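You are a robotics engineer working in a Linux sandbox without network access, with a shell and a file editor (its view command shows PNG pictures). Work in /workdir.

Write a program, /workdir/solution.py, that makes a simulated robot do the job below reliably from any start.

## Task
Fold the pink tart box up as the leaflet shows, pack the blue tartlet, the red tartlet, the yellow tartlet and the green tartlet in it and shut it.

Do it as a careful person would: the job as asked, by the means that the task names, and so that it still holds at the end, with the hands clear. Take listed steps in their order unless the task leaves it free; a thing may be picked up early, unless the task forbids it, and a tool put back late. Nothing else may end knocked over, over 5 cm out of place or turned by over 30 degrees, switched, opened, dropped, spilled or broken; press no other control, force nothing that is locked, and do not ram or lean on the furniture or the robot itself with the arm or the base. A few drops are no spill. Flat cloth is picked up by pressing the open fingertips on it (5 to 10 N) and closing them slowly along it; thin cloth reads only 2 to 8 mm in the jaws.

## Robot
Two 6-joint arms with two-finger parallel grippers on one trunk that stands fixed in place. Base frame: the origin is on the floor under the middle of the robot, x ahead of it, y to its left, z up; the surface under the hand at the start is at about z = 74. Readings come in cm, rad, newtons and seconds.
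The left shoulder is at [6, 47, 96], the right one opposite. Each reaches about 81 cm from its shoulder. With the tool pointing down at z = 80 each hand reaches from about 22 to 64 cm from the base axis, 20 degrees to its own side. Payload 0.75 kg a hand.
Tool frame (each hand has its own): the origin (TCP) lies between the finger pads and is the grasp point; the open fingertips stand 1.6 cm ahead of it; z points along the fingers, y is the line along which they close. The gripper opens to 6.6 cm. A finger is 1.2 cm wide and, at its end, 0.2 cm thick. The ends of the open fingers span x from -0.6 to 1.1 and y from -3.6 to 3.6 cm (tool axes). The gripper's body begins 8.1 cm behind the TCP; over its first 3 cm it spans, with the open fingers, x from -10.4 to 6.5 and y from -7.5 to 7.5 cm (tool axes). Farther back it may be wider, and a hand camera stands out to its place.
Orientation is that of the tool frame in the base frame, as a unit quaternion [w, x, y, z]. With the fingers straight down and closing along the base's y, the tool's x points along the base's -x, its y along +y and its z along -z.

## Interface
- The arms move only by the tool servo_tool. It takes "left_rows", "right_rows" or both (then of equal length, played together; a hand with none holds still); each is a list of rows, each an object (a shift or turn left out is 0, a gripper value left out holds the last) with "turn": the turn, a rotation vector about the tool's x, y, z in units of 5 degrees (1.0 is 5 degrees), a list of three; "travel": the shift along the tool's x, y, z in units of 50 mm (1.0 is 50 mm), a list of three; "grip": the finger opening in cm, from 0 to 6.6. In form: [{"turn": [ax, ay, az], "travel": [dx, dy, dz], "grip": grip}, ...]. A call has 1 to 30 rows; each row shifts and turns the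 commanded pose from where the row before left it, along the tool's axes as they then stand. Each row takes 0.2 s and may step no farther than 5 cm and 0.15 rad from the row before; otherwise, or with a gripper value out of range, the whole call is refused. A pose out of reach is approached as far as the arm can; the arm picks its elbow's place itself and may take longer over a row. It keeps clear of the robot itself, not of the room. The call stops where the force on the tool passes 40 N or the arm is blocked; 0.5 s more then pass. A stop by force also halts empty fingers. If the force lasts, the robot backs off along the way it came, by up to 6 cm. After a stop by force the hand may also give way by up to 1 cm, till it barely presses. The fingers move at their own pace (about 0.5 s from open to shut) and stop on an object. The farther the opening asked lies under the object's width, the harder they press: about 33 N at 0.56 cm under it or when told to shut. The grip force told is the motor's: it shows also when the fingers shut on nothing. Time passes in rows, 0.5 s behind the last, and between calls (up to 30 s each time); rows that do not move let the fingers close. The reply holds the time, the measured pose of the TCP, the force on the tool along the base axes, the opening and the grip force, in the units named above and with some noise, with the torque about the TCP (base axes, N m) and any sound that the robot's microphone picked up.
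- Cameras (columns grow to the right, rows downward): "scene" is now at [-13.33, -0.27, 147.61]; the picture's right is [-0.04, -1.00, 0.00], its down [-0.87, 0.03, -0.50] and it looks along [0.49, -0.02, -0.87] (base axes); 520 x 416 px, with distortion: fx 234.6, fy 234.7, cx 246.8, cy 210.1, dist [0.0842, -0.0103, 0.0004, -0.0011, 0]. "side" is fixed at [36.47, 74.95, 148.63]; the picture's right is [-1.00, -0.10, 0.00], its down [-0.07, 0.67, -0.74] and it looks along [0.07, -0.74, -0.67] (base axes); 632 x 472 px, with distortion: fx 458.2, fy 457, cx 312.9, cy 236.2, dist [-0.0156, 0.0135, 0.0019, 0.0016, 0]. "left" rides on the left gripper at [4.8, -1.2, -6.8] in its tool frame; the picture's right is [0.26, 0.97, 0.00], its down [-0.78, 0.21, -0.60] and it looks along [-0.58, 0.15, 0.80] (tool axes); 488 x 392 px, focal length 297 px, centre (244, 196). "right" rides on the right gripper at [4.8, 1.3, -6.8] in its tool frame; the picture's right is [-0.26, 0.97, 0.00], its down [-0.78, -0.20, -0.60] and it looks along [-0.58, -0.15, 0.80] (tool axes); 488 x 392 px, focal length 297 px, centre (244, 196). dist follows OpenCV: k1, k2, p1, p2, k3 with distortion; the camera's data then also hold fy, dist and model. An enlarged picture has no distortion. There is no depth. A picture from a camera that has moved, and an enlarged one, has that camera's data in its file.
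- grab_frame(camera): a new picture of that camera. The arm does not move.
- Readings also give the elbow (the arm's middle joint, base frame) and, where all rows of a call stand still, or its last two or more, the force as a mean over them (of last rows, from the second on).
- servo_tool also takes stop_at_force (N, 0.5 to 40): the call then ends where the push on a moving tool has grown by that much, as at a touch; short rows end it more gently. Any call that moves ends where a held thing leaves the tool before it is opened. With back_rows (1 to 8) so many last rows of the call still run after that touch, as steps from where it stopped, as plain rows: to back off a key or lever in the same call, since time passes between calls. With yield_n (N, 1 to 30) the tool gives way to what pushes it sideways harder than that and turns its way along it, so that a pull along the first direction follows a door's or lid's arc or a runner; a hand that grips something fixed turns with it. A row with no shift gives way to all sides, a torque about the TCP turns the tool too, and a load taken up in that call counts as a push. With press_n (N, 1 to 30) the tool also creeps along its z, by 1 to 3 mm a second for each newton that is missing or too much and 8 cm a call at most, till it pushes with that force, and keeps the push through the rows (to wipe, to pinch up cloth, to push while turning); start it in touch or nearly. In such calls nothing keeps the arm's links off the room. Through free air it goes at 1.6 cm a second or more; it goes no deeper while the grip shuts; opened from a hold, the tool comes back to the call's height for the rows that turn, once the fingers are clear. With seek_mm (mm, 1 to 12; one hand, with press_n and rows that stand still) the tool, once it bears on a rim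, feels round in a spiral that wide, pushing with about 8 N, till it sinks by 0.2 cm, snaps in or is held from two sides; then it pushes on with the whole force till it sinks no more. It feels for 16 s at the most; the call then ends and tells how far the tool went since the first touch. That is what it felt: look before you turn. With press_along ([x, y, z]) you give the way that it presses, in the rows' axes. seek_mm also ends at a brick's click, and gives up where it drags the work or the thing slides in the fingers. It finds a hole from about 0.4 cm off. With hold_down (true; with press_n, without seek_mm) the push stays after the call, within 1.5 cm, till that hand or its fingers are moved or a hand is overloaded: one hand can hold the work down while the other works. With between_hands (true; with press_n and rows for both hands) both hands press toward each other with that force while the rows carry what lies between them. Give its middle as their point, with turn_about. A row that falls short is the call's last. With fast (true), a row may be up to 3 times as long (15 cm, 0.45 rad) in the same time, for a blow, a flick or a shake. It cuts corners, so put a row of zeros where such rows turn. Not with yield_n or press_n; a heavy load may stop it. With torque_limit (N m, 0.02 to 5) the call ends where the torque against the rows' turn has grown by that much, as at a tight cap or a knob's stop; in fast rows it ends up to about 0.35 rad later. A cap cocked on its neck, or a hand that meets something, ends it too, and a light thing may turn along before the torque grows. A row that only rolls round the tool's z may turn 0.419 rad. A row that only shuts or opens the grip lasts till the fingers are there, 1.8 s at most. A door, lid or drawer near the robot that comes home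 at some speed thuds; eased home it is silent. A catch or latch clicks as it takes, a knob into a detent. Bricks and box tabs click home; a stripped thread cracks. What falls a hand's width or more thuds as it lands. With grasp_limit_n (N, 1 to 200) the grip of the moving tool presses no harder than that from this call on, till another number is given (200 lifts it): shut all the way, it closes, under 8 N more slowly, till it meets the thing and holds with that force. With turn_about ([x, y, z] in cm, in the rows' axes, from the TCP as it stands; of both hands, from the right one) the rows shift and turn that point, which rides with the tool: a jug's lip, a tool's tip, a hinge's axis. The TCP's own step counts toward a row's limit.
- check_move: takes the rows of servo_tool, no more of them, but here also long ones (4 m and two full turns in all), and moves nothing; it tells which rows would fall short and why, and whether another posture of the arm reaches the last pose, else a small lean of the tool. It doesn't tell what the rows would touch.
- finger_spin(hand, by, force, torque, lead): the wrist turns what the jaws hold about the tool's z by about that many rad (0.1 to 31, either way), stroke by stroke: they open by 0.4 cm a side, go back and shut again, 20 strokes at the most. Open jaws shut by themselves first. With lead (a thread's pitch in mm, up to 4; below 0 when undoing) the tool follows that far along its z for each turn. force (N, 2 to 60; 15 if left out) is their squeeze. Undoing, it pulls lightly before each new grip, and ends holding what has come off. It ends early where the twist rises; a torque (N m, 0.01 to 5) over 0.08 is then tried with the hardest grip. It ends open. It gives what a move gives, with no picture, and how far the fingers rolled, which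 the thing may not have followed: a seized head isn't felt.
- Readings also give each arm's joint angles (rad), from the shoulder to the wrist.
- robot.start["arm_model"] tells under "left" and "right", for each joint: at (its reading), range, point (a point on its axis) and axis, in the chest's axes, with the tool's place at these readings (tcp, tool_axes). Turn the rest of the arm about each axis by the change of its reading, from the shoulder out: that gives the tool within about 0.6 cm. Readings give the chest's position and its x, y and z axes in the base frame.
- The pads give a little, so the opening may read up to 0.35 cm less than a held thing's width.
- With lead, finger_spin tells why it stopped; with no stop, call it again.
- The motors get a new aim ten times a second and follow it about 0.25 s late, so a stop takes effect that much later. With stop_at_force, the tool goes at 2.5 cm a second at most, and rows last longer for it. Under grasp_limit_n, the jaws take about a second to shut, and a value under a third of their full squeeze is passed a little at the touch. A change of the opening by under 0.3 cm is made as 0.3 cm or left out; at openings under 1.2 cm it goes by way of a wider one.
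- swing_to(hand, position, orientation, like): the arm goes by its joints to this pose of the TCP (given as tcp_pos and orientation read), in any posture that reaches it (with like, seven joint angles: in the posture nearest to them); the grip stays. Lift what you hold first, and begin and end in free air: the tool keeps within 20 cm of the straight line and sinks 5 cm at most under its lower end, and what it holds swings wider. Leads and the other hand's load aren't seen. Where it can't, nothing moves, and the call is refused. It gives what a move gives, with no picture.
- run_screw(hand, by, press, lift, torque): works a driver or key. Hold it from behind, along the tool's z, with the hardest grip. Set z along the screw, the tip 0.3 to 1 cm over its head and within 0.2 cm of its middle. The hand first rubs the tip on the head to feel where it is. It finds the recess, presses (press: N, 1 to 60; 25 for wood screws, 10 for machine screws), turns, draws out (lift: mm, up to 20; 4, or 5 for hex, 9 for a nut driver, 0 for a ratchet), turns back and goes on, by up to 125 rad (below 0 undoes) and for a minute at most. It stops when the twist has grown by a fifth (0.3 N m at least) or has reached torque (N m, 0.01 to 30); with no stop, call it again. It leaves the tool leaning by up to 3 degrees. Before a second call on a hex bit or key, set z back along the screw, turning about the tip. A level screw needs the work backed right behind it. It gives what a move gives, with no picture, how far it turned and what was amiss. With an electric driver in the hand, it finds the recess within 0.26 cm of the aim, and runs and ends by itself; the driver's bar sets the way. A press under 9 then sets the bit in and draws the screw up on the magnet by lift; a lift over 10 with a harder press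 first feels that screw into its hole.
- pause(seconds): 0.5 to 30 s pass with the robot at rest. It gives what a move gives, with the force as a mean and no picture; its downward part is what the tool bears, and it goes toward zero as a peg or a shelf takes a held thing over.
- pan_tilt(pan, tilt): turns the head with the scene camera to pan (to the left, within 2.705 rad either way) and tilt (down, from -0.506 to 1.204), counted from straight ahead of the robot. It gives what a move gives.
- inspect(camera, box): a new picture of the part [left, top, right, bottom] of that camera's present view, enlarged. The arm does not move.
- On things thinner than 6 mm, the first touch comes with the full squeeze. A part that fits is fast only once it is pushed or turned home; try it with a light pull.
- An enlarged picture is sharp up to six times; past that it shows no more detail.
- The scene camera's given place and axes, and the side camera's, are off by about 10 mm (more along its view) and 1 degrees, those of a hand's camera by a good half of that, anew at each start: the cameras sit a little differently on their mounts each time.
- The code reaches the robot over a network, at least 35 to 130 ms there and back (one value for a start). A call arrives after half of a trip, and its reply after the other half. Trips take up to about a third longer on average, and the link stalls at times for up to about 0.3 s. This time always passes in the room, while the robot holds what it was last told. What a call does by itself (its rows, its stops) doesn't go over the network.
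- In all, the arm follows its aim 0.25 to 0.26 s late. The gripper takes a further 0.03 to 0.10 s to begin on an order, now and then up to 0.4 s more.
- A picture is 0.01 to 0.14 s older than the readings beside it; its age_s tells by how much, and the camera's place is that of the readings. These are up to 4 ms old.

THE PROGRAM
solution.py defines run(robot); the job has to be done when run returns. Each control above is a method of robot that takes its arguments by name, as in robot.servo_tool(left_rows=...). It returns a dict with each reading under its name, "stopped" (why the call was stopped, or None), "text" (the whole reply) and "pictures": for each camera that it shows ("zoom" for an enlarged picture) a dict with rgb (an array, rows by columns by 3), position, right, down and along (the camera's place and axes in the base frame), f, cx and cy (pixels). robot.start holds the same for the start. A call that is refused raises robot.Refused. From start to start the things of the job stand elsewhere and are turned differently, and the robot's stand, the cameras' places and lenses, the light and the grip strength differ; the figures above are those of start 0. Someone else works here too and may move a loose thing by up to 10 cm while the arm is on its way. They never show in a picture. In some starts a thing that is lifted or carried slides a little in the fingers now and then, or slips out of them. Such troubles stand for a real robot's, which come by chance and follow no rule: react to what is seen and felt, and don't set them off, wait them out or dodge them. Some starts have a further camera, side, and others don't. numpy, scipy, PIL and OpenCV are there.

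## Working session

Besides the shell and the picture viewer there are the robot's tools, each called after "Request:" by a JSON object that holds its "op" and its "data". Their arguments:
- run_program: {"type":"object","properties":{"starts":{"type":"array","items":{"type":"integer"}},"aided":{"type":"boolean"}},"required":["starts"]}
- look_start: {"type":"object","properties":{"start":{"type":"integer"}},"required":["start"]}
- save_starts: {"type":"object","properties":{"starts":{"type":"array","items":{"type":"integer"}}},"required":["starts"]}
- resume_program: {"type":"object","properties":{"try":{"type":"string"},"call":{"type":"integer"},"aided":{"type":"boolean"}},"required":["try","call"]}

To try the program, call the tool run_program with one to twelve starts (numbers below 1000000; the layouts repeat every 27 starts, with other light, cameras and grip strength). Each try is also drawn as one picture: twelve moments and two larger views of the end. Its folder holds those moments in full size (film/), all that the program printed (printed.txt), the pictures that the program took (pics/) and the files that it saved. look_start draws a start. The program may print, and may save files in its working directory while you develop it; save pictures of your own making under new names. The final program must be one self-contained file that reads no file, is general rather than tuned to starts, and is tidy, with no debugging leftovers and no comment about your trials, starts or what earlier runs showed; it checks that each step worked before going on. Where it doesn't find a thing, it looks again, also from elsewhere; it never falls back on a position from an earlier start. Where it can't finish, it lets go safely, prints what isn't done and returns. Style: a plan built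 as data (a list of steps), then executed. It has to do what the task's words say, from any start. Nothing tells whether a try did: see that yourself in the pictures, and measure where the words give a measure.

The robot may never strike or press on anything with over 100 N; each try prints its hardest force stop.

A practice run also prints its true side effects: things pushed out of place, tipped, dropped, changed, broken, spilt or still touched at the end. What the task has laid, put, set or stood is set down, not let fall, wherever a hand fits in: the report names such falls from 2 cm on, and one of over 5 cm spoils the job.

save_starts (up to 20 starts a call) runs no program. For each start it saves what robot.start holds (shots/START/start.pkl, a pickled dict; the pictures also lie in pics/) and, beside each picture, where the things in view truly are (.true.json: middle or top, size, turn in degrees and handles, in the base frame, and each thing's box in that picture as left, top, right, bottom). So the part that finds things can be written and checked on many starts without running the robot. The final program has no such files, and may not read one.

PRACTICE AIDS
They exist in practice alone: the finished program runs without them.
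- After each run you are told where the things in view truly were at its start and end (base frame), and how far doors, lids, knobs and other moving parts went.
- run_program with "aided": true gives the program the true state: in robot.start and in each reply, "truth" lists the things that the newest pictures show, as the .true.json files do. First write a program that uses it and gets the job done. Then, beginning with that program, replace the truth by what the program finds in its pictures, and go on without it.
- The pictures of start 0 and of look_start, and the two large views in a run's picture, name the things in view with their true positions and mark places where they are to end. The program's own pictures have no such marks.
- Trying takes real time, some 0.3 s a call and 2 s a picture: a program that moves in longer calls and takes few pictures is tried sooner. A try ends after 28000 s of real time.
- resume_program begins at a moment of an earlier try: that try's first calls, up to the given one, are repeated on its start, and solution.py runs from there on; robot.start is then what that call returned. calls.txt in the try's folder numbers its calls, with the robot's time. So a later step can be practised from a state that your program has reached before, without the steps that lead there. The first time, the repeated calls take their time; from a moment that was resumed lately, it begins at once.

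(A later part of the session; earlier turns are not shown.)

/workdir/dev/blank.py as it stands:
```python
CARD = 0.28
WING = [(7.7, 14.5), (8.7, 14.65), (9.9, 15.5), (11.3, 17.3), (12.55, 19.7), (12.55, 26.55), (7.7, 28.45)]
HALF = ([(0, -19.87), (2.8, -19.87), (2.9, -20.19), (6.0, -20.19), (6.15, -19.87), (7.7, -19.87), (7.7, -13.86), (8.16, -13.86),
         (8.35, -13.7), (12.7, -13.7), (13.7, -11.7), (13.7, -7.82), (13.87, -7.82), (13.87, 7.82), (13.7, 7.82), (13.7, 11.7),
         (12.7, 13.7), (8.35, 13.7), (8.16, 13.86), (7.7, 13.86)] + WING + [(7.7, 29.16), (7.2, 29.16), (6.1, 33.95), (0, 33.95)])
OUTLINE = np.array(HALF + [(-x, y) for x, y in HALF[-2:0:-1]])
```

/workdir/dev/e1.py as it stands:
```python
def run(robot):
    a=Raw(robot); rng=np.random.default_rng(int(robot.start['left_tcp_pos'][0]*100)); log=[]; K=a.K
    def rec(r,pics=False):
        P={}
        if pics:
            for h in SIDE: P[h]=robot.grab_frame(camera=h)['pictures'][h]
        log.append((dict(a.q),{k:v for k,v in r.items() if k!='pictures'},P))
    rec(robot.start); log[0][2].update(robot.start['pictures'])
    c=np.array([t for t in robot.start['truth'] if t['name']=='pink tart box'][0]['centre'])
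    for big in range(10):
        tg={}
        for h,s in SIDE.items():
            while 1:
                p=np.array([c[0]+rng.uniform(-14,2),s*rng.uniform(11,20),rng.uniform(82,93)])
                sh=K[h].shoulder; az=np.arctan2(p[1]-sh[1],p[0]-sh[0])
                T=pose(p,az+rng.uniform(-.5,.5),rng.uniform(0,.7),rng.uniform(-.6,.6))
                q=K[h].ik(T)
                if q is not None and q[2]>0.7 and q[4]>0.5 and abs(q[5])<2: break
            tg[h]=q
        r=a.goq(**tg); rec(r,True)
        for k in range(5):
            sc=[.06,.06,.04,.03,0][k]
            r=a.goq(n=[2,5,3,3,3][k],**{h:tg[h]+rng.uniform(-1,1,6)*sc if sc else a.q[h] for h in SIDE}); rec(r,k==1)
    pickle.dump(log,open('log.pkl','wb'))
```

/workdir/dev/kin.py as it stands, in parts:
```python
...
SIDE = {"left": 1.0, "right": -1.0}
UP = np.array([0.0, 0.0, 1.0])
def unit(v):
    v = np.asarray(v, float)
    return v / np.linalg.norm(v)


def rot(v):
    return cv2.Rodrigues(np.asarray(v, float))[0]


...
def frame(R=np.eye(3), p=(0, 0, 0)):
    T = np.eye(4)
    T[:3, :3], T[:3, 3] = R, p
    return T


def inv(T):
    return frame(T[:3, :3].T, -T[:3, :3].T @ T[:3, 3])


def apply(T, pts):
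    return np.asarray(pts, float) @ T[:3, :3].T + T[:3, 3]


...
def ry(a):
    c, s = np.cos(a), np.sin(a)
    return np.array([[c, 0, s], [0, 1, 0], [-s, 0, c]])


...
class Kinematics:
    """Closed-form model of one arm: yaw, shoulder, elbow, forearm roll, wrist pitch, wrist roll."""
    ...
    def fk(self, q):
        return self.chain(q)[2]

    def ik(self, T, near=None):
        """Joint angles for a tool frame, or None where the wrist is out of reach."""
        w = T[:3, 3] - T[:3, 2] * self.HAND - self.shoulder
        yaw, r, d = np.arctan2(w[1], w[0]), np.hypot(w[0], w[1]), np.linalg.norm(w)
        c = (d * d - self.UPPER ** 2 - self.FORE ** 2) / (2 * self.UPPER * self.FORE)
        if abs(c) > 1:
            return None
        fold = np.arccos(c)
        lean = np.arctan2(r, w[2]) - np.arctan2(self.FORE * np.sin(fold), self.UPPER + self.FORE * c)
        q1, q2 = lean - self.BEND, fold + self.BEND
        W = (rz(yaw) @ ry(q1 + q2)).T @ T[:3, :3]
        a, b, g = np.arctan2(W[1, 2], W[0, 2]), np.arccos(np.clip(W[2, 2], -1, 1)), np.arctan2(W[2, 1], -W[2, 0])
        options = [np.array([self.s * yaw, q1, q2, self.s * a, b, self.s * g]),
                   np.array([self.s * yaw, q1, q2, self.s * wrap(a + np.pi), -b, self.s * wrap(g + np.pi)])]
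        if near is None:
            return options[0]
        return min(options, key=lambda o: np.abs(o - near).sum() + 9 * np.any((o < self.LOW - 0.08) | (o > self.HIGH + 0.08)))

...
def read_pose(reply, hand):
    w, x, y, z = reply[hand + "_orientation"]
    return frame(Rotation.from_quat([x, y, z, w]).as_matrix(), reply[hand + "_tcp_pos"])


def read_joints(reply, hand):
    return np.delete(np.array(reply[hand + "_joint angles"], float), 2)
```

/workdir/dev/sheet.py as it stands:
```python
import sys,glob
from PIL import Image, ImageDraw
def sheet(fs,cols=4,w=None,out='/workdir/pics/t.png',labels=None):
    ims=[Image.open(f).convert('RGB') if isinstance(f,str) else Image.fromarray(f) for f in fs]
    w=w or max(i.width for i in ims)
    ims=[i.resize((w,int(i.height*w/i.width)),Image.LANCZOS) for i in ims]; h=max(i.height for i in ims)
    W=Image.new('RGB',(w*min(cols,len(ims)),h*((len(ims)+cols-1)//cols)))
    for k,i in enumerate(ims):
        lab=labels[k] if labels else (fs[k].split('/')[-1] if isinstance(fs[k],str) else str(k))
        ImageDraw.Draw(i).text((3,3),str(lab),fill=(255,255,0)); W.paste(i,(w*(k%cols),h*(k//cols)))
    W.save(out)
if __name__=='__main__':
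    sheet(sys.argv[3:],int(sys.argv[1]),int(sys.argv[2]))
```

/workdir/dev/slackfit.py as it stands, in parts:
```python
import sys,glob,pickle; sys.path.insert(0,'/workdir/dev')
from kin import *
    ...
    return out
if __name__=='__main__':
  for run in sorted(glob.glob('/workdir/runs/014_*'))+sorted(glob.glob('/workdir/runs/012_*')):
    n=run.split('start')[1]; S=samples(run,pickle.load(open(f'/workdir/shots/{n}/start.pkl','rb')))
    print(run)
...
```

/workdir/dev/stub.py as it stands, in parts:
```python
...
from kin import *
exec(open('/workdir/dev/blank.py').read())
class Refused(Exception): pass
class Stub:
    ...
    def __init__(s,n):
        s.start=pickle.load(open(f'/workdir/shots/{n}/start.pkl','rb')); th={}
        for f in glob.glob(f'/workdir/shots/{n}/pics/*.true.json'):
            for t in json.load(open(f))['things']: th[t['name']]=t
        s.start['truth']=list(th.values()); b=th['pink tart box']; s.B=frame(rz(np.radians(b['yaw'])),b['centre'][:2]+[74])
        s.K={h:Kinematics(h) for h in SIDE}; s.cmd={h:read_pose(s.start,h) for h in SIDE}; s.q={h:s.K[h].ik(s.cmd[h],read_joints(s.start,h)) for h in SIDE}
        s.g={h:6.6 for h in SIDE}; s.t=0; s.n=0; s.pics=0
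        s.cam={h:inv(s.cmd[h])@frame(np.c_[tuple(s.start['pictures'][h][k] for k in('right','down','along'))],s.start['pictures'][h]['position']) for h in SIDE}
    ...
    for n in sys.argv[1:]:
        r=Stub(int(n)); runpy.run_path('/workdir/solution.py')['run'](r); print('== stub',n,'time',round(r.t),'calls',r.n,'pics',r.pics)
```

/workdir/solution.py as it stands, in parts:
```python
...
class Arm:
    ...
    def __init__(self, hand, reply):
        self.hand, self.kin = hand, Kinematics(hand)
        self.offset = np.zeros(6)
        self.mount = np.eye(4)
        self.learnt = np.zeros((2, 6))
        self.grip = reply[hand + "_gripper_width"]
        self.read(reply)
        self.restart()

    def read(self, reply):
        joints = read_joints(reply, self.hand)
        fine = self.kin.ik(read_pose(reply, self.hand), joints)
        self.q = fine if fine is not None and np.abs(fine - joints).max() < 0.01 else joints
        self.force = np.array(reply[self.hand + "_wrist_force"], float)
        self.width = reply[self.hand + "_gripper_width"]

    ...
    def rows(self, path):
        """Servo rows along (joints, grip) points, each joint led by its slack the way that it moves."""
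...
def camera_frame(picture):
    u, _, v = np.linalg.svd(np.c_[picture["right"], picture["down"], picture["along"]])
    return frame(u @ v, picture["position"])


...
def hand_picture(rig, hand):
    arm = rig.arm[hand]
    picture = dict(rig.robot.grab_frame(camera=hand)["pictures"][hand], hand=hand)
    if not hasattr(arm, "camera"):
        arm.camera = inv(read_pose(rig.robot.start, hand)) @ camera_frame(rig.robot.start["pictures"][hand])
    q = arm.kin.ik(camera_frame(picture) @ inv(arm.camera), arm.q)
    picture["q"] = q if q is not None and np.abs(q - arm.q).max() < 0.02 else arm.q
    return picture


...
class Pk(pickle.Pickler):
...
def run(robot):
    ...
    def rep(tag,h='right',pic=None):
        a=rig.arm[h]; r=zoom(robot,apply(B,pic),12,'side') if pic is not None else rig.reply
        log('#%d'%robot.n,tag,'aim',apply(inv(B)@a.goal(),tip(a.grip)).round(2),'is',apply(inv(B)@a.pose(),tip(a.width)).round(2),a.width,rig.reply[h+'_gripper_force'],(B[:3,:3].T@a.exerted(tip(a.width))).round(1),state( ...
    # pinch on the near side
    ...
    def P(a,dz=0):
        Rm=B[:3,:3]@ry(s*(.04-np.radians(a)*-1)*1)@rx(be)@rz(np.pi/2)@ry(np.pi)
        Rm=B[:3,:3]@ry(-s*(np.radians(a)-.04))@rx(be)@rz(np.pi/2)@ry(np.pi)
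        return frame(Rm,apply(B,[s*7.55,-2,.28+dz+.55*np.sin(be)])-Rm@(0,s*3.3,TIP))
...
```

View /workdir/start0/pics/000_scene.png

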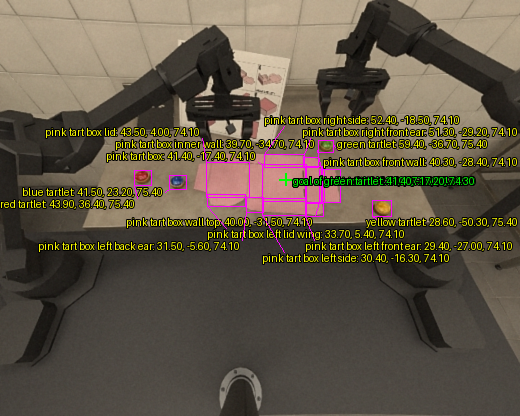

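View /workdir/start0/pics/000_side.png

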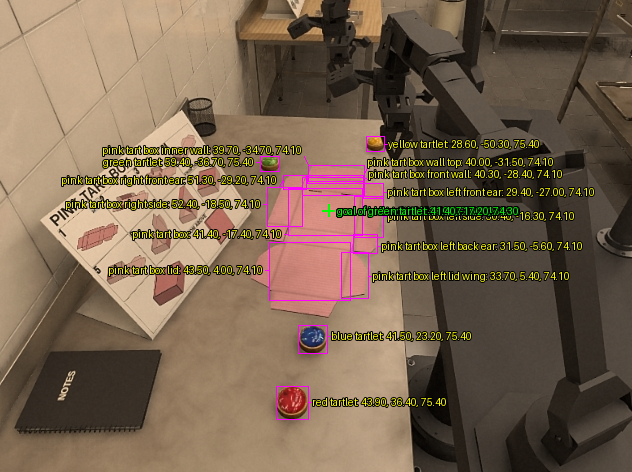

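```bash
cd /workdir && ls runs/003_start3/pics runs/004_start3/pics runs/005_start3/pics | head -60; python3 - <<'E'
import json
d=json.load(open('shots/25/pics/000_scene.true.json'))
for t in d['things']: print({k:v for k,v in t.items() if k!='box'})
print({k:v for k,v in d.items() if k!='things'})
E
```

```text
runs/003_start3/pics:
000_left.json
000_left.png
000_right.json
000_right.png
000_scene.json
000_scene.png
000_side.json
000_side.png
001_zoom.json
001_zoom.png
002_zoom.json
002_zoom.png
003_zoom.json
003_zoom.png
004_zoom.json
004_zoom.png
005_zoom.json
005_zoom.png
006_zoom.json
006_zoom.png
007_zoom.json
007_zoom.png

runs/004_start3/pics:
000_left.json
000_left.png
000_right.json
000_right.png
000_scene.json
000_scene.png
000_side.json
000_side.png
034_left.json
034_left.png

runs/005_start3/pics:
000_left.json
000_left.png
000_right.json
000_right.png
000_scene.json
000_scene.png
000_side.json
000_side.png
{'name': 'pink tart box', 'centre': [37.1, -6.0, 74.1], 'size': [16.3, 16.3, 0.3], 'yaw': 5.0, 'tilt': 0, 'foot_top_z': [74.0, 74.3]}
{'name': 'blue tartlet', 'centre': [40.7, 36.2, 75.4], 'size': [5.4, 5.4, 2.9], 'yaw': -72.0, 'tilt': 0, 'foot_top_z': [74.0, 76.9]}
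{'name': 'pink tart box inside', 'top': [37.1, -5.8, 74.3], 'size': [13.6, 12.6], 'yaw': 5.0}
{'name': 'red tartlet', 'centre': [49.4, 30.6, 75.4], 'size': [5.4, 5.4, 2.9], 'yaw': 43.0, 'tilt': 0, 'foot_top_z': [74.0, 76.9]}
{'name': 'yellow tartlet', 'centre': [31.8, -40.3, 75.4], 'size': [5.4, 5.4, 2.9], 'yaw': 9.0, 'tilt': 0, 'foot_top_z': [74.0, 76.9]}
{'name': 'green tartlet', 'centre': [42.1, -41.3, 75.4], 'size': [5.4, 5.4, 2.9], 'yaw': -137.0, 'tilt': 0, 'foot_top_z': [74.0, 76.9]}
{'name': 'pink tart box back wall', 'centre': [36.1, 5.0, 74.1], 'moves': 'turns', 'axis': [1.0, 0.09, 0.0], 'pivot': [36.4, 2.2, 74.1], 'now': -0.0, 'shut_open': [90.0, 0.0]}
{'name': 'pink tart box lid', 'centre': [35.2, 15.5, 74.1], 'moves': 'turns', 'axis': [1.0, 0.09, 0.0], 'pivot': [35.9, 7.8, 74.1], 'now': 0.0, 'shut_open': [90.0, 0.0]}
{'name': 'pink tart box left back ear', 'centre': [25.2, 3.8, 74.1], 'handles': [[26.1, 6.1, 74.1]], 'moves': 'turns', 'axis': [1.0, 0.09, 0.0], 'pivot': [25.4, 0.9, 74.1], 'now': 0.0, 'shut_open': [90.0, 0.0]}
{'name': 'pink tart box right back ear', 'centre': [47.1, 5.7, 74.1], 'handles': [[46.5, 7.9, 74.1]], 'moves': 'turns', 'axis': [1.0, 0.09, 0.0], 'pivot': [47.4, 2.8, 74.1], 'now': 0.0, 'shut_open': [90.0, 0.0]}
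{'name': 'pink tart box left lid wing', 'centre': [25.3, 15.0, 74.1], 'handles': [[23.3, 16.2, 74.1]], 'moves': 'turns', 'axis': [-0.09, 1.0, 0.0], 'pivot': [27.5, 14.8, 74.1], 'now': 0.0, 'shut_open': [90.0, 0.0]}
{'name': 'pink tart box right lid wing', 'centre': [45.1, 16.7, 74.1], 'handles': [[46.8, 18.2, 74.1]], 'moves': 'turns', 'axis': [0.09, -1.0, 0.0], 'pivot': [42.9, 16.2, 74.1], 'now': 0.0, 'shut_open': [90.0, 0.0]}
{'name': 'pink tart box left side', 'centre': [26.1, -6.9, 74.1], 'moves': 'turns', 'axis': [-0.09, 1.0, 0.0], 'pivot': [29.0, -6.7, 74.1], 'now': -0.0, 'shut_open': [90.0, 0.0]}
{'name': 'pink tart box left front ear', 'centre': [27.1, -17.6, 74.1], 'handles': [[28.4, -19.8, 74.1]], 'moves': 'turns', 'axis': [-1.0, -0.09, 0.0], 'pivot': [26.7, -14.7, 74.1], 'now': -0.0, 'shut_open': [90.0, 0.0]}
{'name': 'pink tart box front wall', 'centre': [38.0, -17.0, 74.1], 'moves': 'turns', 'axis': [-1.0, -0.09, 0.0], 'pivot': [37.8, -14.1, 74.1], 'now': -0.0, 'shut_open': [90.0, 0.0]}
{'name': 'pink tart box wall top', 'centre': [38.3, -20.1, 74.1], 'moves': 'turns', 'axis': [-1.0, -0.09, 0.0], 'pivot': [38.3, -19.8, 74.1], 'now': -0.0, 'shut_open': [90.0, 0.0]}
{'time_s': 0.0}
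```

```bash
cd /workdir && python3 dev/sheet.py 2 700 runs/003_start3/pics/00[1-4]_zoom.png; cat runs/023_start25/log.txt | cut -c1-220; sed -n 1,12p runs/023_start25/calls.txt | cut -c1-200
```

```text
#17 hover aim [-14.14  -2.     1.15] is [-14.11  -2.12   1.12] 6.59 0.0 [-0.   0.6 -6.9] [37.1, -6.0, 74.1] 5.0 t0 | 
#18 plant aim [-14.14  -2.     0.15] is [-14.19  -2.23   0.08] 6.59 0.1 [-0.   1.  -8.4] [37.1, -6.0, 74.1] 5.0 t0 | 
#19 close aim [-13.84  -2.     0.16] is [-13.98  -2.23   0.06] 6.27 9.3 [-0.5  0.3 -5.1] [37.0, -5.9, 74.1] 5.0 t0 | 
#20 r8 aim [-13.82  -2.     1.04] is [-13.91  -2.24   0.92] 6.24 7.6 [-0.3 -0.5  2. ] [37.0, -5.9, 74.1] 5.0 t0 | ls=9
#21 r16 aim [-13.67  -2.     1.91] is [-13.66  -2.26   1.77] 6.18 6.8 [ 0.4  0.9 -0.4] [37.0, -5.9, 74.1] 5.0 t0 | ls=18
#22 r28 aim [-13.23  -2.     3.15] is [-13.09  -2.18   2.89] 6.11 3.9 [ 0.5  0.7 -0.4] [37.1, -5.9, 74.1] 5.0 t0 | ls=31
#23  aim [-13.23  -2.     3.15] is [-13.09  -2.18   2.89] 6.11 3.9 [ 0.5  0.7 -0.4] [37.1, -5.9, 74.1] 5.0 t0 | ls=31
#24 up aim [-13.5   -2.    10.28] is [-13.26  -2.03  10.21] 6.59 0.1 [0.  0.1 2.6] [37.1, -5.9, 74.1] 5.0 t0 | ls=9
#29 hover aim [14.27 -1.    1.31] is [14.23 -1.15  1.29] 6.59 0.2 [0.3 0.2 2.9] [37.1, -5.9, 74.1] 5.0 t0 | ls=9
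#30 plant aim [14.27 -1.    0.31] is [14.42 -0.92  0.41] 6.5 0.0 [ 0.9  0.7 -9.7] [37.2, -5.9, 74.1] 5.0 t0 | ls=9
#31 close aim [13.28 -1.08  0.43] is [13.86 -1.15  0.47] 4.7 1.3 [-0.6 -0.2 -9.8] [37.2, -5.9, 74.1] 5.0 t0 | ls=9
#32 4N aim [13.28 -1.08  0.43] is [13.62 -1.08  0.48] 4.74 3.2 [ -3.4   0.4 -10.1] [37.2, -5.9, 74.1] 5.0 t0 | ls=9
#33 0 aim [13.28 -1.08  0.43] is [12.64 -0.33  0.54] 4.67 0.1 [-0.4  1.3 -3.3] [37.2, -5.9, 74.1] 5.0 t0 | ls=9
#34 r5 aim [13.25 -1.    0.76] is [11.6   0.54  0.59] 4.64 0.0 [0.7 0.8 2.3] [37.2, -5.9, 74.1] 5.0 t0 | ls=9
#35 r10 aim [13.19 -1.    1.2 ] is [11.17  0.32  0.67] 4.64 0.2 [-0.1  0.1  0.2] [37.2, -5.9, 74.1] 5.0 t0 | ls=9
#36 r20 aim [12.96 -1.    2.06] is [11.01  0.24  1.4 ] 4.64 0.1 [-1.  -0.7 -2.4] [37.2, -5.9, 74.1] 5.0 t0 | ls=9
#37 r35 aim [12.35 -1.    3.24] is [10.55 -0.03  2.51] 4.64 0.0 [ 0.4  0.7 -3.4] [37.2, -5.9, 74.1] 5.0 t0 | ls=9
#38  aim [12.35 -1.    3.24] is [10.55 -0.03  2.51] 4.64 0.0 [ 0.4  0.7 -3.4] [37.2, -5.9, 74.1] 5.0 t0 | ls=9
1 3.0 s servo_tool
2 3.1 s grab_frame
3 3.2 s grab_frame
4 7.1 s servo_tool
5 7.2 s grab_frame
6 7.3 s grab_frame
7 12.4 s servo_tool
8 12.5 s grab_frame
9 12.7 s grab_frame
10 18.5 s servo_tool
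11 18.6 s grab_frame
12 18.8 s grab_frame
```

View /workdir/pics/t.png

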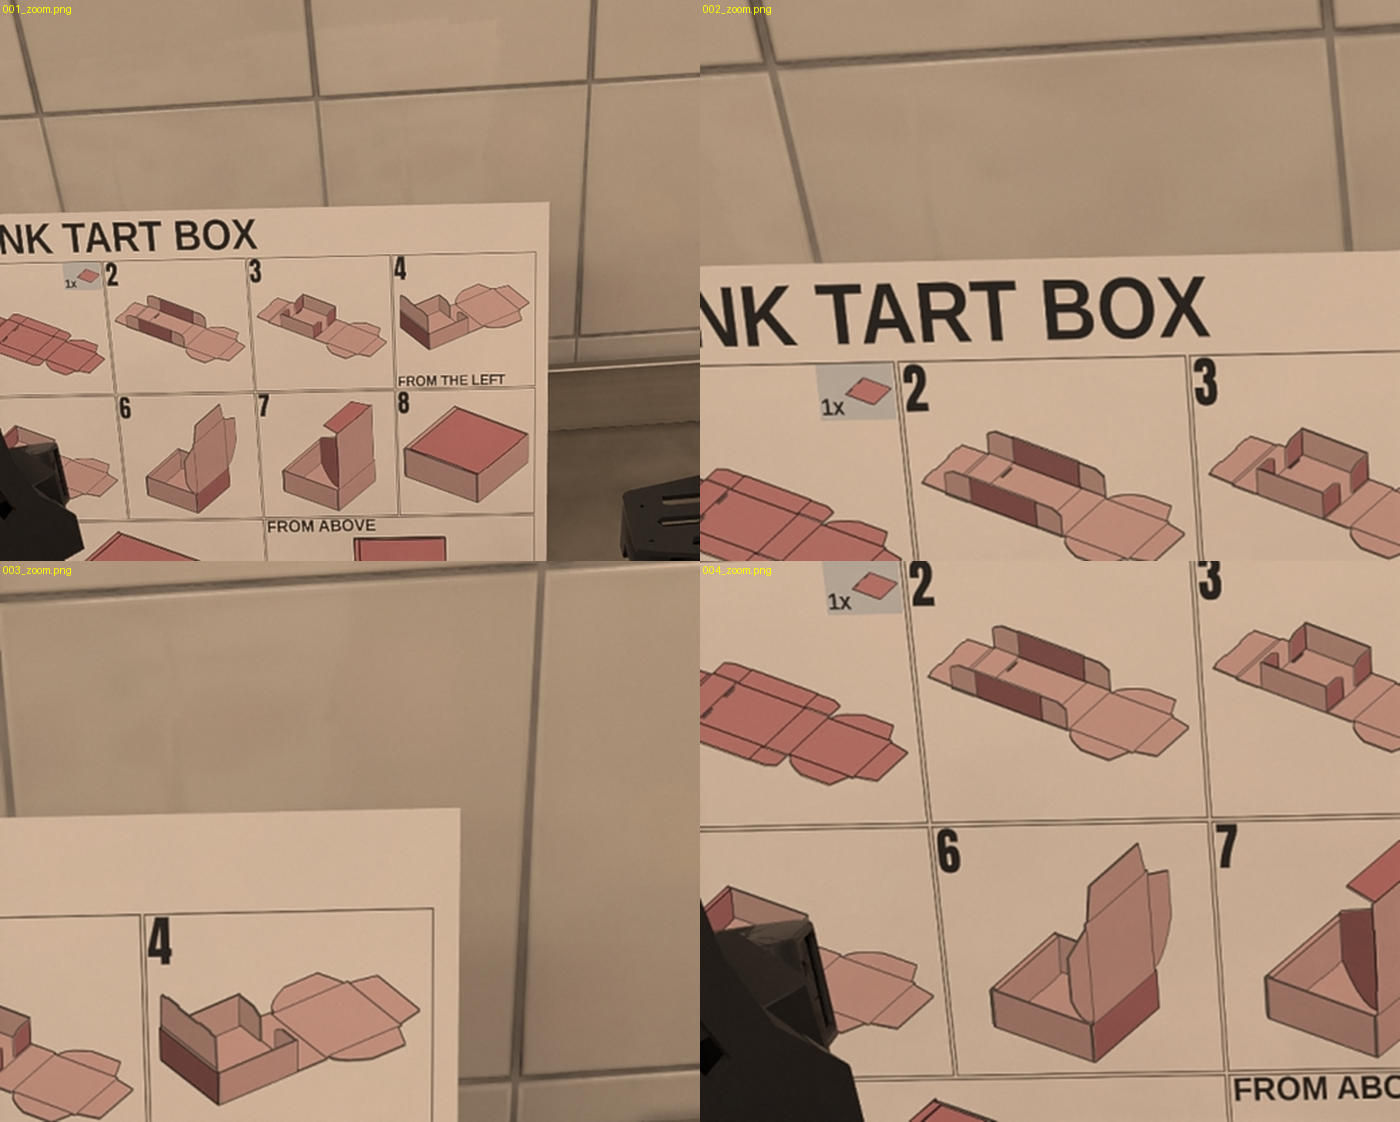

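```bash
cd /workdir && cat > dev/sim.py <<'E'
"""my own MuJoCo stand-in for robot and box, built from measurements: for checking choreography offline"""
import sys,os,pickle,json,runpy,glob,numpy as np,cv2,mujoco
sys.path.insert(0,'/workdir/dev')
from kin import *
exec(open('/workdir/dev/blank.py').read())
ENV=lambda k,d:float(os.environ.get(k,d))
def rect(x0,x1,y0,y1): return [(x0,y0),(x1,y0),(x1,y1),(x0,y1)]
PAN=[('box',None,(0,0),None,rect(-8.16,8.16,-8.16,8.16),0)]
for s,n in((-1,'left'),(1,'right')):
    PAN.append((n+' side','box',(s*8.16,0),(0,-s,0),rect(s*8.16,s*13.87,-7.82,7.82),15.6))
    for e,m in((-1,'front'),(1,'back')):
        PAN.append((f'{n} {m} ear',n+' side',(s*11,e*7.82),(e,0,0),[(s*x,e*y) for x,y in((8.35,7.82),(13.7,7.82),(13.7,11.7),(12.7,13.7),(8.35,13.7))],5.4))
PAN+=[('front wall','box',(0,-8.16),(-1,0,0),rect(-8.16,8.16,-13.86,-8.16),16.3),('wall top','front wall',(0,-13.86),(-1,0,0),rect(-7.7,7.7,-14.53,-13.86),15.4),
      ('inner wall','wall top',(0,-14.53),(-1,0,0),rect(-7.7,7.7,-19.87,-14.53),15.4),('back wall','box',(0,8.16),(1,0,0),rect(-8.16,8.16,8.16,13.86),16.3),
      ('lid','back wall',(0,13.86),(1,0,0),rect(-7.7,7.7,13.86,29.16),15.4),('lid flap','lid',(0,29.16),(1,0,0),[(-7.2,29.16),(7.2,29.16),(6.1,33.95),(-6.1,33.95)],14.4)]
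for s,n in((-1,'left'),(1,'right')): PAN.append((n+' lid wing','lid',(s*7.7,21),(0,-s,0),[(s*x,y) for x,y in WING],14))
STIFF=np.array([43.0,200,210,78,37,10]); SLACK=np.array([.003,.017,.009,.004,.005,.003]); SAG=np.array([0,-.007,.001,0,-.003,0])
COL={'blue':(.15,.25,.6),'red':(.7,.1,.1),'yellow':(.9,.7,.15),'green':(.4,.55,.15)}
f=lambda v,k=.01:' '.join('%.6g'%(x*k) for x in np.ravel(v))
def bx(n,lo,hi,x=''): lo,hi=np.array(lo,float),np.array(hi,float); return f'<geom name="{n}" type="box" pos="{f((lo+hi)/2)}" size="{f(abs(hi-lo)/2)}" {x}/>'
def build(box,tarts):
    asset=body=act=eq=''; K=ENV('K',.011)
    for h in SIDE:
        s=-SIDE[h]; c='contype="%d" conaffinity="%d"'%((2,5) if s<0 else (4,3)); g=c+' rgba=".2 .2 .2 1" mass="0"'
        J=lambda i,ax:f'<joint name="{h}{i}" axis="{ax}" damping="{STIFF[i]*.13}" armature="{STIFF[i]*.001}" frictionloss="{STIFF[i]*SLACK[i]}" solimpfriction=".9999 .9999 .001" solreffriction=".004 1"/><inertial pos="0 0 .05" mass=".3" diaginertia=".002 .002 .002"/>'
        el=ry(Kinematics.BEND)@[0,0,Kinematics.UPPER]; fing=''
        for k,n in((1,'p'),(-1,'m')):
            v=[(a*x,k*y,z) for x,y0,y1,z in((.55,0,.2,1.6),(2.3,.52,2.7,-3.8),(2.7,.63,2.7,-5),(2.7,.85,2.7,-7.3)) for y in(y0,y1) for a in(-1,1)]
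            asset+=f'<mesh name="{h}{n}" vertex="{f(v)}"/>'
            fing+=f'<body name="{h}{n}" gravcomp="1"><joint name="{h}{n}" type="slide" axis="0 {k} 0" damping="120" armature=".3" frictionloss="1"/><inertial pos="0 0 0" mass=".08" diaginertia="1e-4 1e-4 1e-4"/><geom name="{h[0].upper()}f{n}" type="mesh" mesh="{h}{n}" {g} priority="1" friction="{ENV("MUF",.9)}"/></body>'
        H=h[0].upper()
        body+=f'''<body pos="{f([6,-47*s,96])}" gravcomp="1">{J(0,f"0 0 {s}")}<body gravcomp="1">{J(1,"0 1 0")}<geom name="{H}upper" type="capsule" size=".035" fromto="0 0 0 {f(el)}" {g}/>
        <body pos="{f(el)}" gravcomp="1">{J(2,"0 1 0")}<geom name="{H}fore" type="capsule" size=".033" fromto="0 0 0 0 0 .3" {g}/><body pos="0 0 .3" gravcomp="1">{J(3,f"0 0 {s}")}<body gravcomp="1">{J(4,"0 1 0")}
        <geom name="{H}wrist" type="capsule" size=".035" fromto="0 0 0 0 0 .04" {g}/><body name="{h}" pos="0 0 {Kinematics.HAND/100}" gravcomp="1">{J(5,f"0 0 {s}")}
        {bx(H+"rail",(-2.4,-7.6,-9.5),(2.4,7.6,-7.3),g)}{bx(H+"body",(-3.5,-3.5,-15),(3,3.5,-9.5),g)}{bx(H+"mount",(-13,-2.5,-15),(0,2.5,-10.3),g)}{bx(H+"cam",(3.5,s*1.2-1.4,-9.3),(6.5,s*1.2+1.4,-6.8),g+' group="4"')}
        {fing}</body></body></body></body></body></body>'''
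        for i in range(6): act+=f'<position joint="{h}{i}" kp="{STIFF[i]}"/>'
        for n in'pm': act+=f'<position joint="{h}{n}" kp="9000" forcerange="-33 33"/>'
        eq+=f'<joint joint1="{h}p" joint2="{h}m" solref=".003 1" solimp=".999 .999 .001"/>'
    def panel(p,at):
        nonlocal asset
        n,_,o,ax,poly,L=p; P=np.array(poly)-o; x=f'rgba=".82 .52 .5 1" density="160" friction="{ENV("MUC",.45)}"'
        if len(P)==4 and n!='lid flap': geom=bx(n,[*P.min(0),-CARD/2],[*P.max(0),CARD/2],x)
        else: asset+=f'<mesh name="{n}" vertex="{f([(a,b,z) for a,b in P for z in(-CARD/2,CARD/2)])}"/>'; geom=f'<geom name="{n}" type="mesh" mesh="{n}" {x}/>'
        kids=''.join(panel(q,o) for q in PAN if q[1]==n)
        if ax is None: return f'<body name="box" pos="{f([box[0],box[1],74+CARD/2])}" euler="0 0 {box[2]}"><freejoint name="box"/>{geom}{kids}</body>'
        return f'<body name="{n}" pos="{f([o[0]-at[0],o[1]-at[1],0])}"><joint name="{n}" axis="{f(ax,1)}" stiffness="{K*L}" damping="{K*L*.04}" armature="2e-5"/>{geom}{kids}</body>'
    body+=panel(PAN[0],(0,0))
    for n,p in tarts.items(): body+=f'<body name="{n}" pos="{f([p[0],p[1],75.45])}"><freejoint name="{n}"/><geom name="{n}" type="cylinder" size=".027 .0145" mass=".04" rgba="{f(COL[n.split()[0]],1)} 1"/></body>'
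    return f'''<mujoco><compiler angle="radian"/><option timestep=".001" integrator="implicitfast" cone="elliptic" impratio="10"><flag multiccd="enable"/></option>
    <default><geom solref=".003 1" solimp=".99 .999 .0005" friction=".45"/></default><asset>{asset}</asset><worldbody><geom name="table" type="plane" pos="0 0 .74" size="2 2 .1" rgba=".56 .5 .43 1" friction="{ENV("MUT",.45)}"/>
    {bx("platform",(0,-60,60),(21,60,82),'contype="0" conaffinity="0" group="5"')}{body}</worldbody><actuator>{act}</actuator><equality>{eq}</equality></mujoco>'''
class Refused(Exception): pass
class Sim:
    Refused=Refused; local=True
    def __init__(s,n,seed=0):
        s.rng=np.random.default_rng(seed+n*1000); st=pickle.load(open(f'/workdir/shots/{n}/start.pkl','rb')); th={}
        for p in glob.glob(f'/workdir/shots/{n}/pics/*.true.json'):
            for t in json.load(open(p))['things']: th[t['name']]=t
        b=th['pink tart box']; box=[*b['centre'][:2],np.radians(b['yaw'])]
        if 'BOX' in os.environ: box=eval(os.environ['BOX'])
        s.tarts={k:t['centre'] for k,t in th.items() if k.endswith('tartlet') and 'centre' in t and 'goal' not in k}
        s.m=m=mujoco.MjModel.from_xml_string(build(box,s.tarts)); s.d=d=mujoco.MjData(m); s.K={h:Kinematics(h) for h in SIDE}
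        s.ix={h:np.array([m.joint(f'{h}{i}').qposadr[0] for i in(0,1,2,3,4,5,'p','m')]) for h in SIDE}; s.u={'left':slice(0,8),'right':slice(8,16)}
        s.hinge=np.array([m.joint(p[0]).qposadr[0] for p in PAN[1:]]); s.names=[p[0] for p in PAN[1:]]
        s.off={h:s.rng.normal(size=6)*ENV('ERR',0)*np.array([.002,.0015,.0015,.004,.004,.008]) for h in SIDE}
        s.cmd={h:read_pose(st,h) for h in SIDE}; s.aim={h:s.K[h].ik(s.cmd[h],read_joints(st,h)) for h in SIDE}; s.g={h:6.6 for h in SIDE}
        for h in SIDE: d.qpos[s.ix[h]]=np.r_[s.aim[h]+s.off[h],.033,.033]
        s.cam={h:inv(s.cmd[h])@frame(np.c_[tuple(st['pictures'][h][k] for k in('right','down','along'))],st['pictures'][h]['position']) for h in SIDE}
        s.st=st; s.n=s.pics=0; s.locked=False; s.seen={}; s.near={}; s.heard=''; s.frames=[]; s.limit={h:33 for h in SIDE}
        s.gn=[m.geom(i).name for i in range(m.ngeom)]; s.hg={h:[i for i,x in enumerate(s.gn) if x[0]==h[0].upper()] for h in SIDE}
        s.go(.1); s.start=dict(st,**s.reply()); s.start['pictures']=st['pictures']
        if ENV('SYN',0): s.start['pictures']={c:s.grab_frame(c)['pictures'][c] for c in('scene','left','right')}
    def go(s,t,to=None,grip=None):
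        m,d=s.m,s.d; n=max(1,round(t/.02)); a0,g0=dict(s.aim),dict(s.g); F=np.zeros(6)
        for i in range(1,n+1):
            for h in SIDE:
                if to and h in to: s.aim[h]=a0[h]+(to[h]-a0[h])*i/n; s.g[h]=g0[h]+(grip[h]-g0[h])*i/n
                d.ctrl[s.u[h]]=np.r_[s.aim[h]+s.off[h]-SAG,s.g[h]/200,s.g[h]/200]; m.actuator_forcerange[s.u[h]][6:]=(-s.limit[h],33)
            mujoco.mj_step(m,d,20)
            a=d.qpos[s.hinge]; r=m.qpos_spring[s.hinge]
            if not s.locked: pass
            m.qpos_spring[s.hinge]=r+np.maximum(.6*a-r,0)*.02/3
            A=dict(zip(s.names,np.degrees(a)))
            if not s.locked and A['front wall']>80 and A['front wall']+A['wall top']+A['inner wall']>264:
                s.locked=True; s.heard='a click'
                for k in('front wall','wall top','inner wall'): j=m.joint(k); j.stiffness[0]=8; m.dof_damping[j.dofadr[0]]=.05; m.qpos_spring[j.qposadr[0]]=np.pi/2
            if i%5==0:
                now={}; tot={h:np.zeros(3) for h in SIDE}
                for k in range(d.ncon):
                    c=d.contact[k]; a,b=sorted((s.gn[c.geom1],s.gn[c.geom2]))
                    if a[0] in'LR' or 'table' not in(a,b):
                        mujoco.mj_contactForce(m,d,k,F); now[a,b]=now.get((a,b),0)+F[0]
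                        for h in SIDE: tot[h]+=c.frame.reshape(3,3).T@F[:3]*((c.geom2 in s.hg[h])-(c.geom1 in s.hg[h]))
                for k,v in now.items(): s.seen[k]=max(s.seen.get(k,0),v)
                s.force=tot
                if max(np.linalg.norm(v) for v in tot.values())>35: return True
        for a in s.hg['left']+s.hg['right']:
            for b in (s.hg['right'] if a in s.hg['left'] else [])+([1,0] if s.gn[a][1:] not in('upper','fore') else []):
                if b==0 and s.gn[a][1]=='f': continue
                x=mujoco.mj_geomDistance(m,d,a,b,.02,None)*100
                if x<(1.5 if b>1 else .5): k=s.gn[a],s.gn[b]; s.near[k]=min(s.near.get(k,9),x)
    def contacts(s):
        ab=lambda n:''.join(w[0] for w in n.split()) if ' ' in n and 'tartlet' not in n else n.split()[0]
        t=' '.join('%s-%s:%.0f'%(ab(a),ab(b),v) for (a,b),v in s.seen.items() if v>.5)+''.join(' !%s~%s:%.1f'%(a,b,v) for (a,b),v in s.near.items()); s.seen={}; s.near={}; return t
    def truth(s):
        d=s.d; out=[]
        for n in['box']+list(s.tarts):
            b=d.body(n); R=b.xmat.reshape(3,3); out.append(dict(name='pink tart box' if n=='box' else n,centre=(b.xpos*100).round(1).tolist(),yaw=round(float(np.degrees(np.arctan2(R[1,0],R[0,0]))),1),tilt=round(float(np.degrees(np.arccos(min(1,R[2,2])))))))
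        return out+[dict(name='pink tart box '+n,now=float(np.degrees(a))) for n,a in zip(s.names,d.qpos[s.hinge])]
    def q(s,h): return s.d.qpos[s.ix[h][:6]]-s.off[h]
    def reply(s,stopped=None,text=''):
        r=dict(pictures={},time_s=s.d.time,text=text+('\nheard: '+s.heard if s.heard else ''),stopped=stopped,truth=s.truth()); s.heard=''
        for h in SIDE:
            T=s.K[h].fk(s.q(h)); x,y,z,w=Rotation.from_matrix(T[:3,:3]).as_quat()
            r.update({h+'_tcp_pos':T[:3,3].tolist(),h+'_orientation':[w,x,y,z],h+'_joint angles':np.insert(s.q(h),2,0).tolist(),h+'_gripper_width':round(s.d.qpos[s.ix[h][6:]].sum()*100,2),
                      h+'_gripper_force':round(max(0,-s.d.actuator_force[s.u[h]][6:].mean()),1),h+'_wrist_force':s.force[h].tolist()})
        return r
    def servo_tool(s,grasp_limit_n=None,**kw):
        s.n+=1; rows={h:kw[h+'_rows'] for h in SIDE if kw.get(h+'_rows')}; L={len(r) for r in rows.values()}; assert len(L)==1 and max(L)<=30
        if grasp_limit_n:
            for h in rows: s.limit[h]=min(33,grasp_limit_n)
        for i in range(max(L)):
            to,grip={},{}
            for h,r in rows.items():
                t=np.array(r[i].get('travel',[0,0,0]))*5; a=np.radians(np.array(r[i].get('turn',[0,0,0]))*5)
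                if np.linalg.norm(t)>5 or np.linalg.norm(a)>.15: raise Refused(f'row too long {t} {a}')
                s.cmd[h]=s.cmd[h]@frame(rot(a),t); to[h]=s.K[h].ik(s.cmd[h],s.aim[h]); grip[h]=r[i].get('grip',s.g[h])
            why='out of reach' if any(v is None for v in to.values()) else 'force' if s.go(.2,to,grip) else None
            if why:
                for h in SIDE: s.aim[h]=s.q(h); s.cmd[h]=s.K[h].fk(s.aim[h])
                s.go(.6); return s.reply(why,'STOP '+why)
        s.go(.6); return s.reply()
    def pause(s,seconds): s.n+=1; s.go(seconds); return s.reply()
    def render(s,C,fo,cx,cy,W,H):
        v,u=np.mgrid[:H,:W]; D=np.stack([(u-cx)/fo,(v-cy)/fo,u*0+1.],-1)@C[:3,:3].T; D/=np.linalg.norm(D,axis=2)[...,None]
        gid=np.zeros(W*H,'i4'); dist=np.zeros(W*H); N=np.zeros(W*H*3)
        mujoco.mj_multiRay(s.m,s.d,C[:3,3]/100,D.ravel(),np.array([1,1,1,1,0,0],'u1'),1,-1,gid,dist,N,W*H,5.)
        N=N.reshape(-1,3); sh=.55+.45*np.abs(N@unit([.35,.25,.9])); img=(s.m.geom_rgba[gid,:3]*sh[:,None]*255); img[gid<0]=150
        return img.reshape(H,W,3).astype('u1'),gid.reshape(H,W)
    def shot(s,tag='',at=(0,0,3),az=200,el=30,half=17):
        b=s.d.body('box'); P=b.xpos*100+b.xmat.reshape(3,3)@at; az,el=np.radians([az,el]); z=-np.array([np.cos(az)*np.cos(el),np.sin(az)*np.cos(el),np.sin(el)]); x=unit(np.cross(z,UP))
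        img,g=s.render(frame(np.c_[x,np.cross(z,x),z],P-z*90),190*90/half,190,150,380,300); img[(g!=np.roll(g,1,0))|(g!=np.roll(g,1,1))]//=2
        s.frames.append(cv2.putText(img,tag,(4,14),0,.5,(255,255,0),1))
    def view(s,camera):
        p=dict(s.st['pictures'][camera]); p.pop('dist',None)
        if camera in SIDE:
            C=s.K[camera].fk(s.q(camera))@s.cam[camera]; p.update(position=C[:3,3],right=C[:3,0],down=C[:3,1],along=C[:3,2]); C=s.K[camera].fk(s.q(camera)+s.off[camera])@s.cam[camera]
        else: C=frame(np.c_[p['right'],p['down'],p['along']],p['position'])
        return p,C
    def grab_frame(s,camera):
        s.n+=1; s.pics+=1; p,C=s.view(camera); H,W=p['rgb'].shape[:2]; s.go(.1)
        if ENV('SYN',0): p['rgb']=s.render(C,p['f'],p['cx'],p['cy'],W,H)[0]
        return {'pictures':{camera:p},'truth':s.truth(),'text':''}
    def inspect(s,camera,box):
        s.n+=1; s.pics+=1; p,C=s.view(camera); H,W=p['rgb'].shape[:2]; k=min(W/(box[2]-box[0]),H/(box[3]-box[1])); s.go(.1)
        p.update(f=p['f']*k,cx=(p['cx']-box[0])*k,cy=(p['cy']-box[1])*k)
        if ENV('SYN',0): p['rgb']=s.render(C,p['f'],p['cx'],p['cy'],W,H)[0]
        return {'pictures':{'zoom':p},'truth':s.truth(),'text':''}
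    def sheet(s,cols=4):
        if s.frames:
            F=s.frames[-12:]; cols=min(cols,len(F)); F+=[F[0]*0]*(-len(F)%cols); cv2.imwrite('/workdir/pics/t.png',np.vstack([np.hstack(F[i:i+cols]) for i in range(0,len(F),cols)])[...,::-1])
if __name__=='__main__':
    import time; n=int(sys.argv[1]); seed=int(sys.argv[2]) if sys.argv[2:] else 0
    w=f'/tmp/sim{n}_{seed}'; os.makedirs(w,exist_ok=True); os.chdir(w); open('log.txt','w'); t=time.time(); r=Sim(n,seed); os.environ['LOCAL']='1'
    try: runpy.run_path('/workdir/solution.py')['run'](r)
    finally: r.sheet(); print(open('log.txt').read(),end=''); print('== sim',n,'time',round(r.d.time),'calls',r.n,'pics',r.pics,'real',round(time.time()-t))
E
python3 - <<'E'
import sys,time; sys.path.insert(0,'/workdir/dev')
import mujoco
print(mujoco.mj_multiRay.__doc__[:700])
from sim import *
t=time.time(); s=Sim(25); s.go(2); print(time.time()-t, s.truth()[0], s.reply()['left_tcp_pos'], s.st['left_tcp_pos'], s.contacts())
t=time.time(); s.shot('a',half=40); s.shot('b',at=(-8,8,35),half=30,az=30,el=10); print(time.time()-t); s.sheet()
E
```

```text
mj_multiRay(m: mujoco._structs.MjModel, d: mujoco._structs.MjData, pnt: typing.Annotated[numpy.typing.NDArray[numpy.float64], "[3, 1]"], vec: typing.Annotated[numpy.typing.NDArray[numpy.float64], "[m, 1]"], geomgroup: typing.Annotated[numpy.typing.NDArray[numpy.uint8], "[6, 1]"] | None, flg_static: bool, bodyexclude: typing.SupportsInt | typing.SupportsIndex, geomid: typing.Annotated[numpy.typing.NDArray[numpy.int32], "[m, 1]", "flags.writeable"], dist: typing.Annotated[numpy.typing.NDArray[numpy.float64], "[m, 1]", "flags.writeable"], normal: typing.Annotated[numpy.typing.NDArray[numpy.float64], "[m, 1]", "flags.writeable"] | None, nray: typing.SupportsInt | typing.SupportsIndex, cutoff: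 ty
0.2023143768310547 {'name': 'pink tart box', 'centre': [37.1, -6.0, 74.1], 'yaw': 5.0, 'tilt': 0} [34.719995944399756, 6.9100056634298035, 99.37995098902977] [34.72, 6.91, 99.38] 
0.06439709663391113
```

View /workdir/pics/t.png

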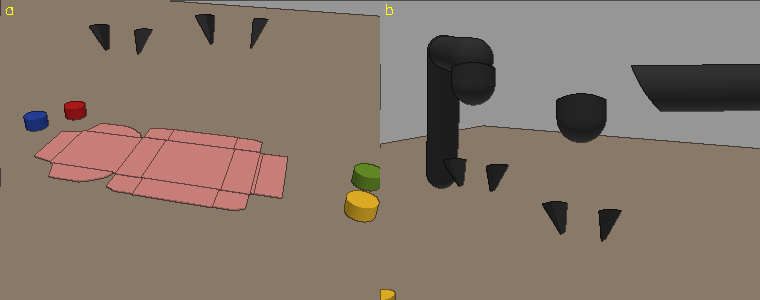

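```bash
cd /workdir && python3 - <<'E'
import re
s=open('dev/sim.py').read()
old=s[s.index("    def render("):s.index("    def shot(")]
new='''    def render(s,C,fo,cx,cy,W,H):
        from scipy.spatial import ConvexHull
        m,d=s.m,s.d
        if not hasattr(s,'hull'):
            s.hull={}; c=np.array([[a,b,e] for a in(-1,1) for b in(-1,1) for e in(-1,1)]); t=np.arange(16)*np.pi/8
            for i in range(2,m.ngeom):
                z=m.geom_size[i]; k=m.geom_type[i]; j=m.geom_dataid[i]
                v=c*z if k==6 else m.mesh_vert[m.mesh_vertadr[j]:][:m.mesh_vertnum[j]] if k==7 else np.array([[z[0]*np.cos(a),z[0]*np.sin(a),e*z[1]] for a in t for e in(-1,1)])
                s.hull[i]=(v*100,np.unique(ConvexHull(v*100.).equations.round(4),axis=0))
        v,u=np.mgrid[:H,:W]; D=np.stack([(u-cx)/fo,(v-cy)/fo,u*0+1.],-1).astype('f4'); dz=D@C[2,:3]
        dep=np.where(dz<0,(74-C[2,3])/np.minimum(dz,-1e-6),1e9); gid=np.where(dz<0,0,-1); sh=np.ones((H,W)); light=C[:3,:3].T@unit([.35,.25,.9])
        for i,(V,E) in s.hull.items():
            T=inv(C)@frame(d.geom_xmat[i].reshape(3,3),d.geom_xpos[i]*100); P=apply(T,V)
            if P[:,2].max()<.1 or (m.geom_group[i]==4 and P[:,2].min()<1): continue
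            uv=P[:,:2]/np.maximum(P[:,2:],.1)*fo+[cx,cy]; a=np.clip(uv.min(0),0,[W,H]).astype(int); b=np.clip(uv.max(0)+2,0,[W,H]).astype(int); w=np.s_[a[1]:b[1],a[0]:b[0]]
            if (b<=a).any(): continue
            N=E[:,:3]@T[:3,:3].T; den=D[w]@N.T; t=(N@T[:3,3]-E[:,3])/np.where(abs(den)<1e-9,1e-9,den); tin=np.where(den<0,t,-1e9); t0=tin.max(-1)
            hit=(t0<np.where(den>=0,t,1e9).min(-1))&(t0>0)&(t0<dep[w]); dep[w][hit]=t0[hit]; gid[w][hit]=i; sh[w][hit]=(.55+.45*abs(N@light))[tin.argmax(-1)[hit]]
        img=m.geom_rgba[gid,:3]*sh[...,None]*255; img[gid<0]=150
        return img.astype('u1'),gid
'''
s=s.replace(old,new).replace('rgba=".2 .2 .2 1"','rgba="%s 1"').replace('''g=c+' rgba="%s 1" mass="0"\'''','''g=c+' rgba="%s 1" mass="0"'%('.17 .17 .17' if ENV('SYN',0) else '.3 .3 .42' if s<0 else '.3 .4 .3')''')
open('dev/sim.py','w').write(s)
E
python3 - <<'E'
import sys,time; sys.path.insert(0,'/workdir/dev')
from sim import *
t=time.time(); s=Sim(25); s.go(.2)
t=time.time(); s.shot('a',half=40); s.shot('b',at=(-8,8,35),half=30,az=30,el=10); print(time.time()-t); s.sheet()
E
```

```text
0.03651690483093262
```

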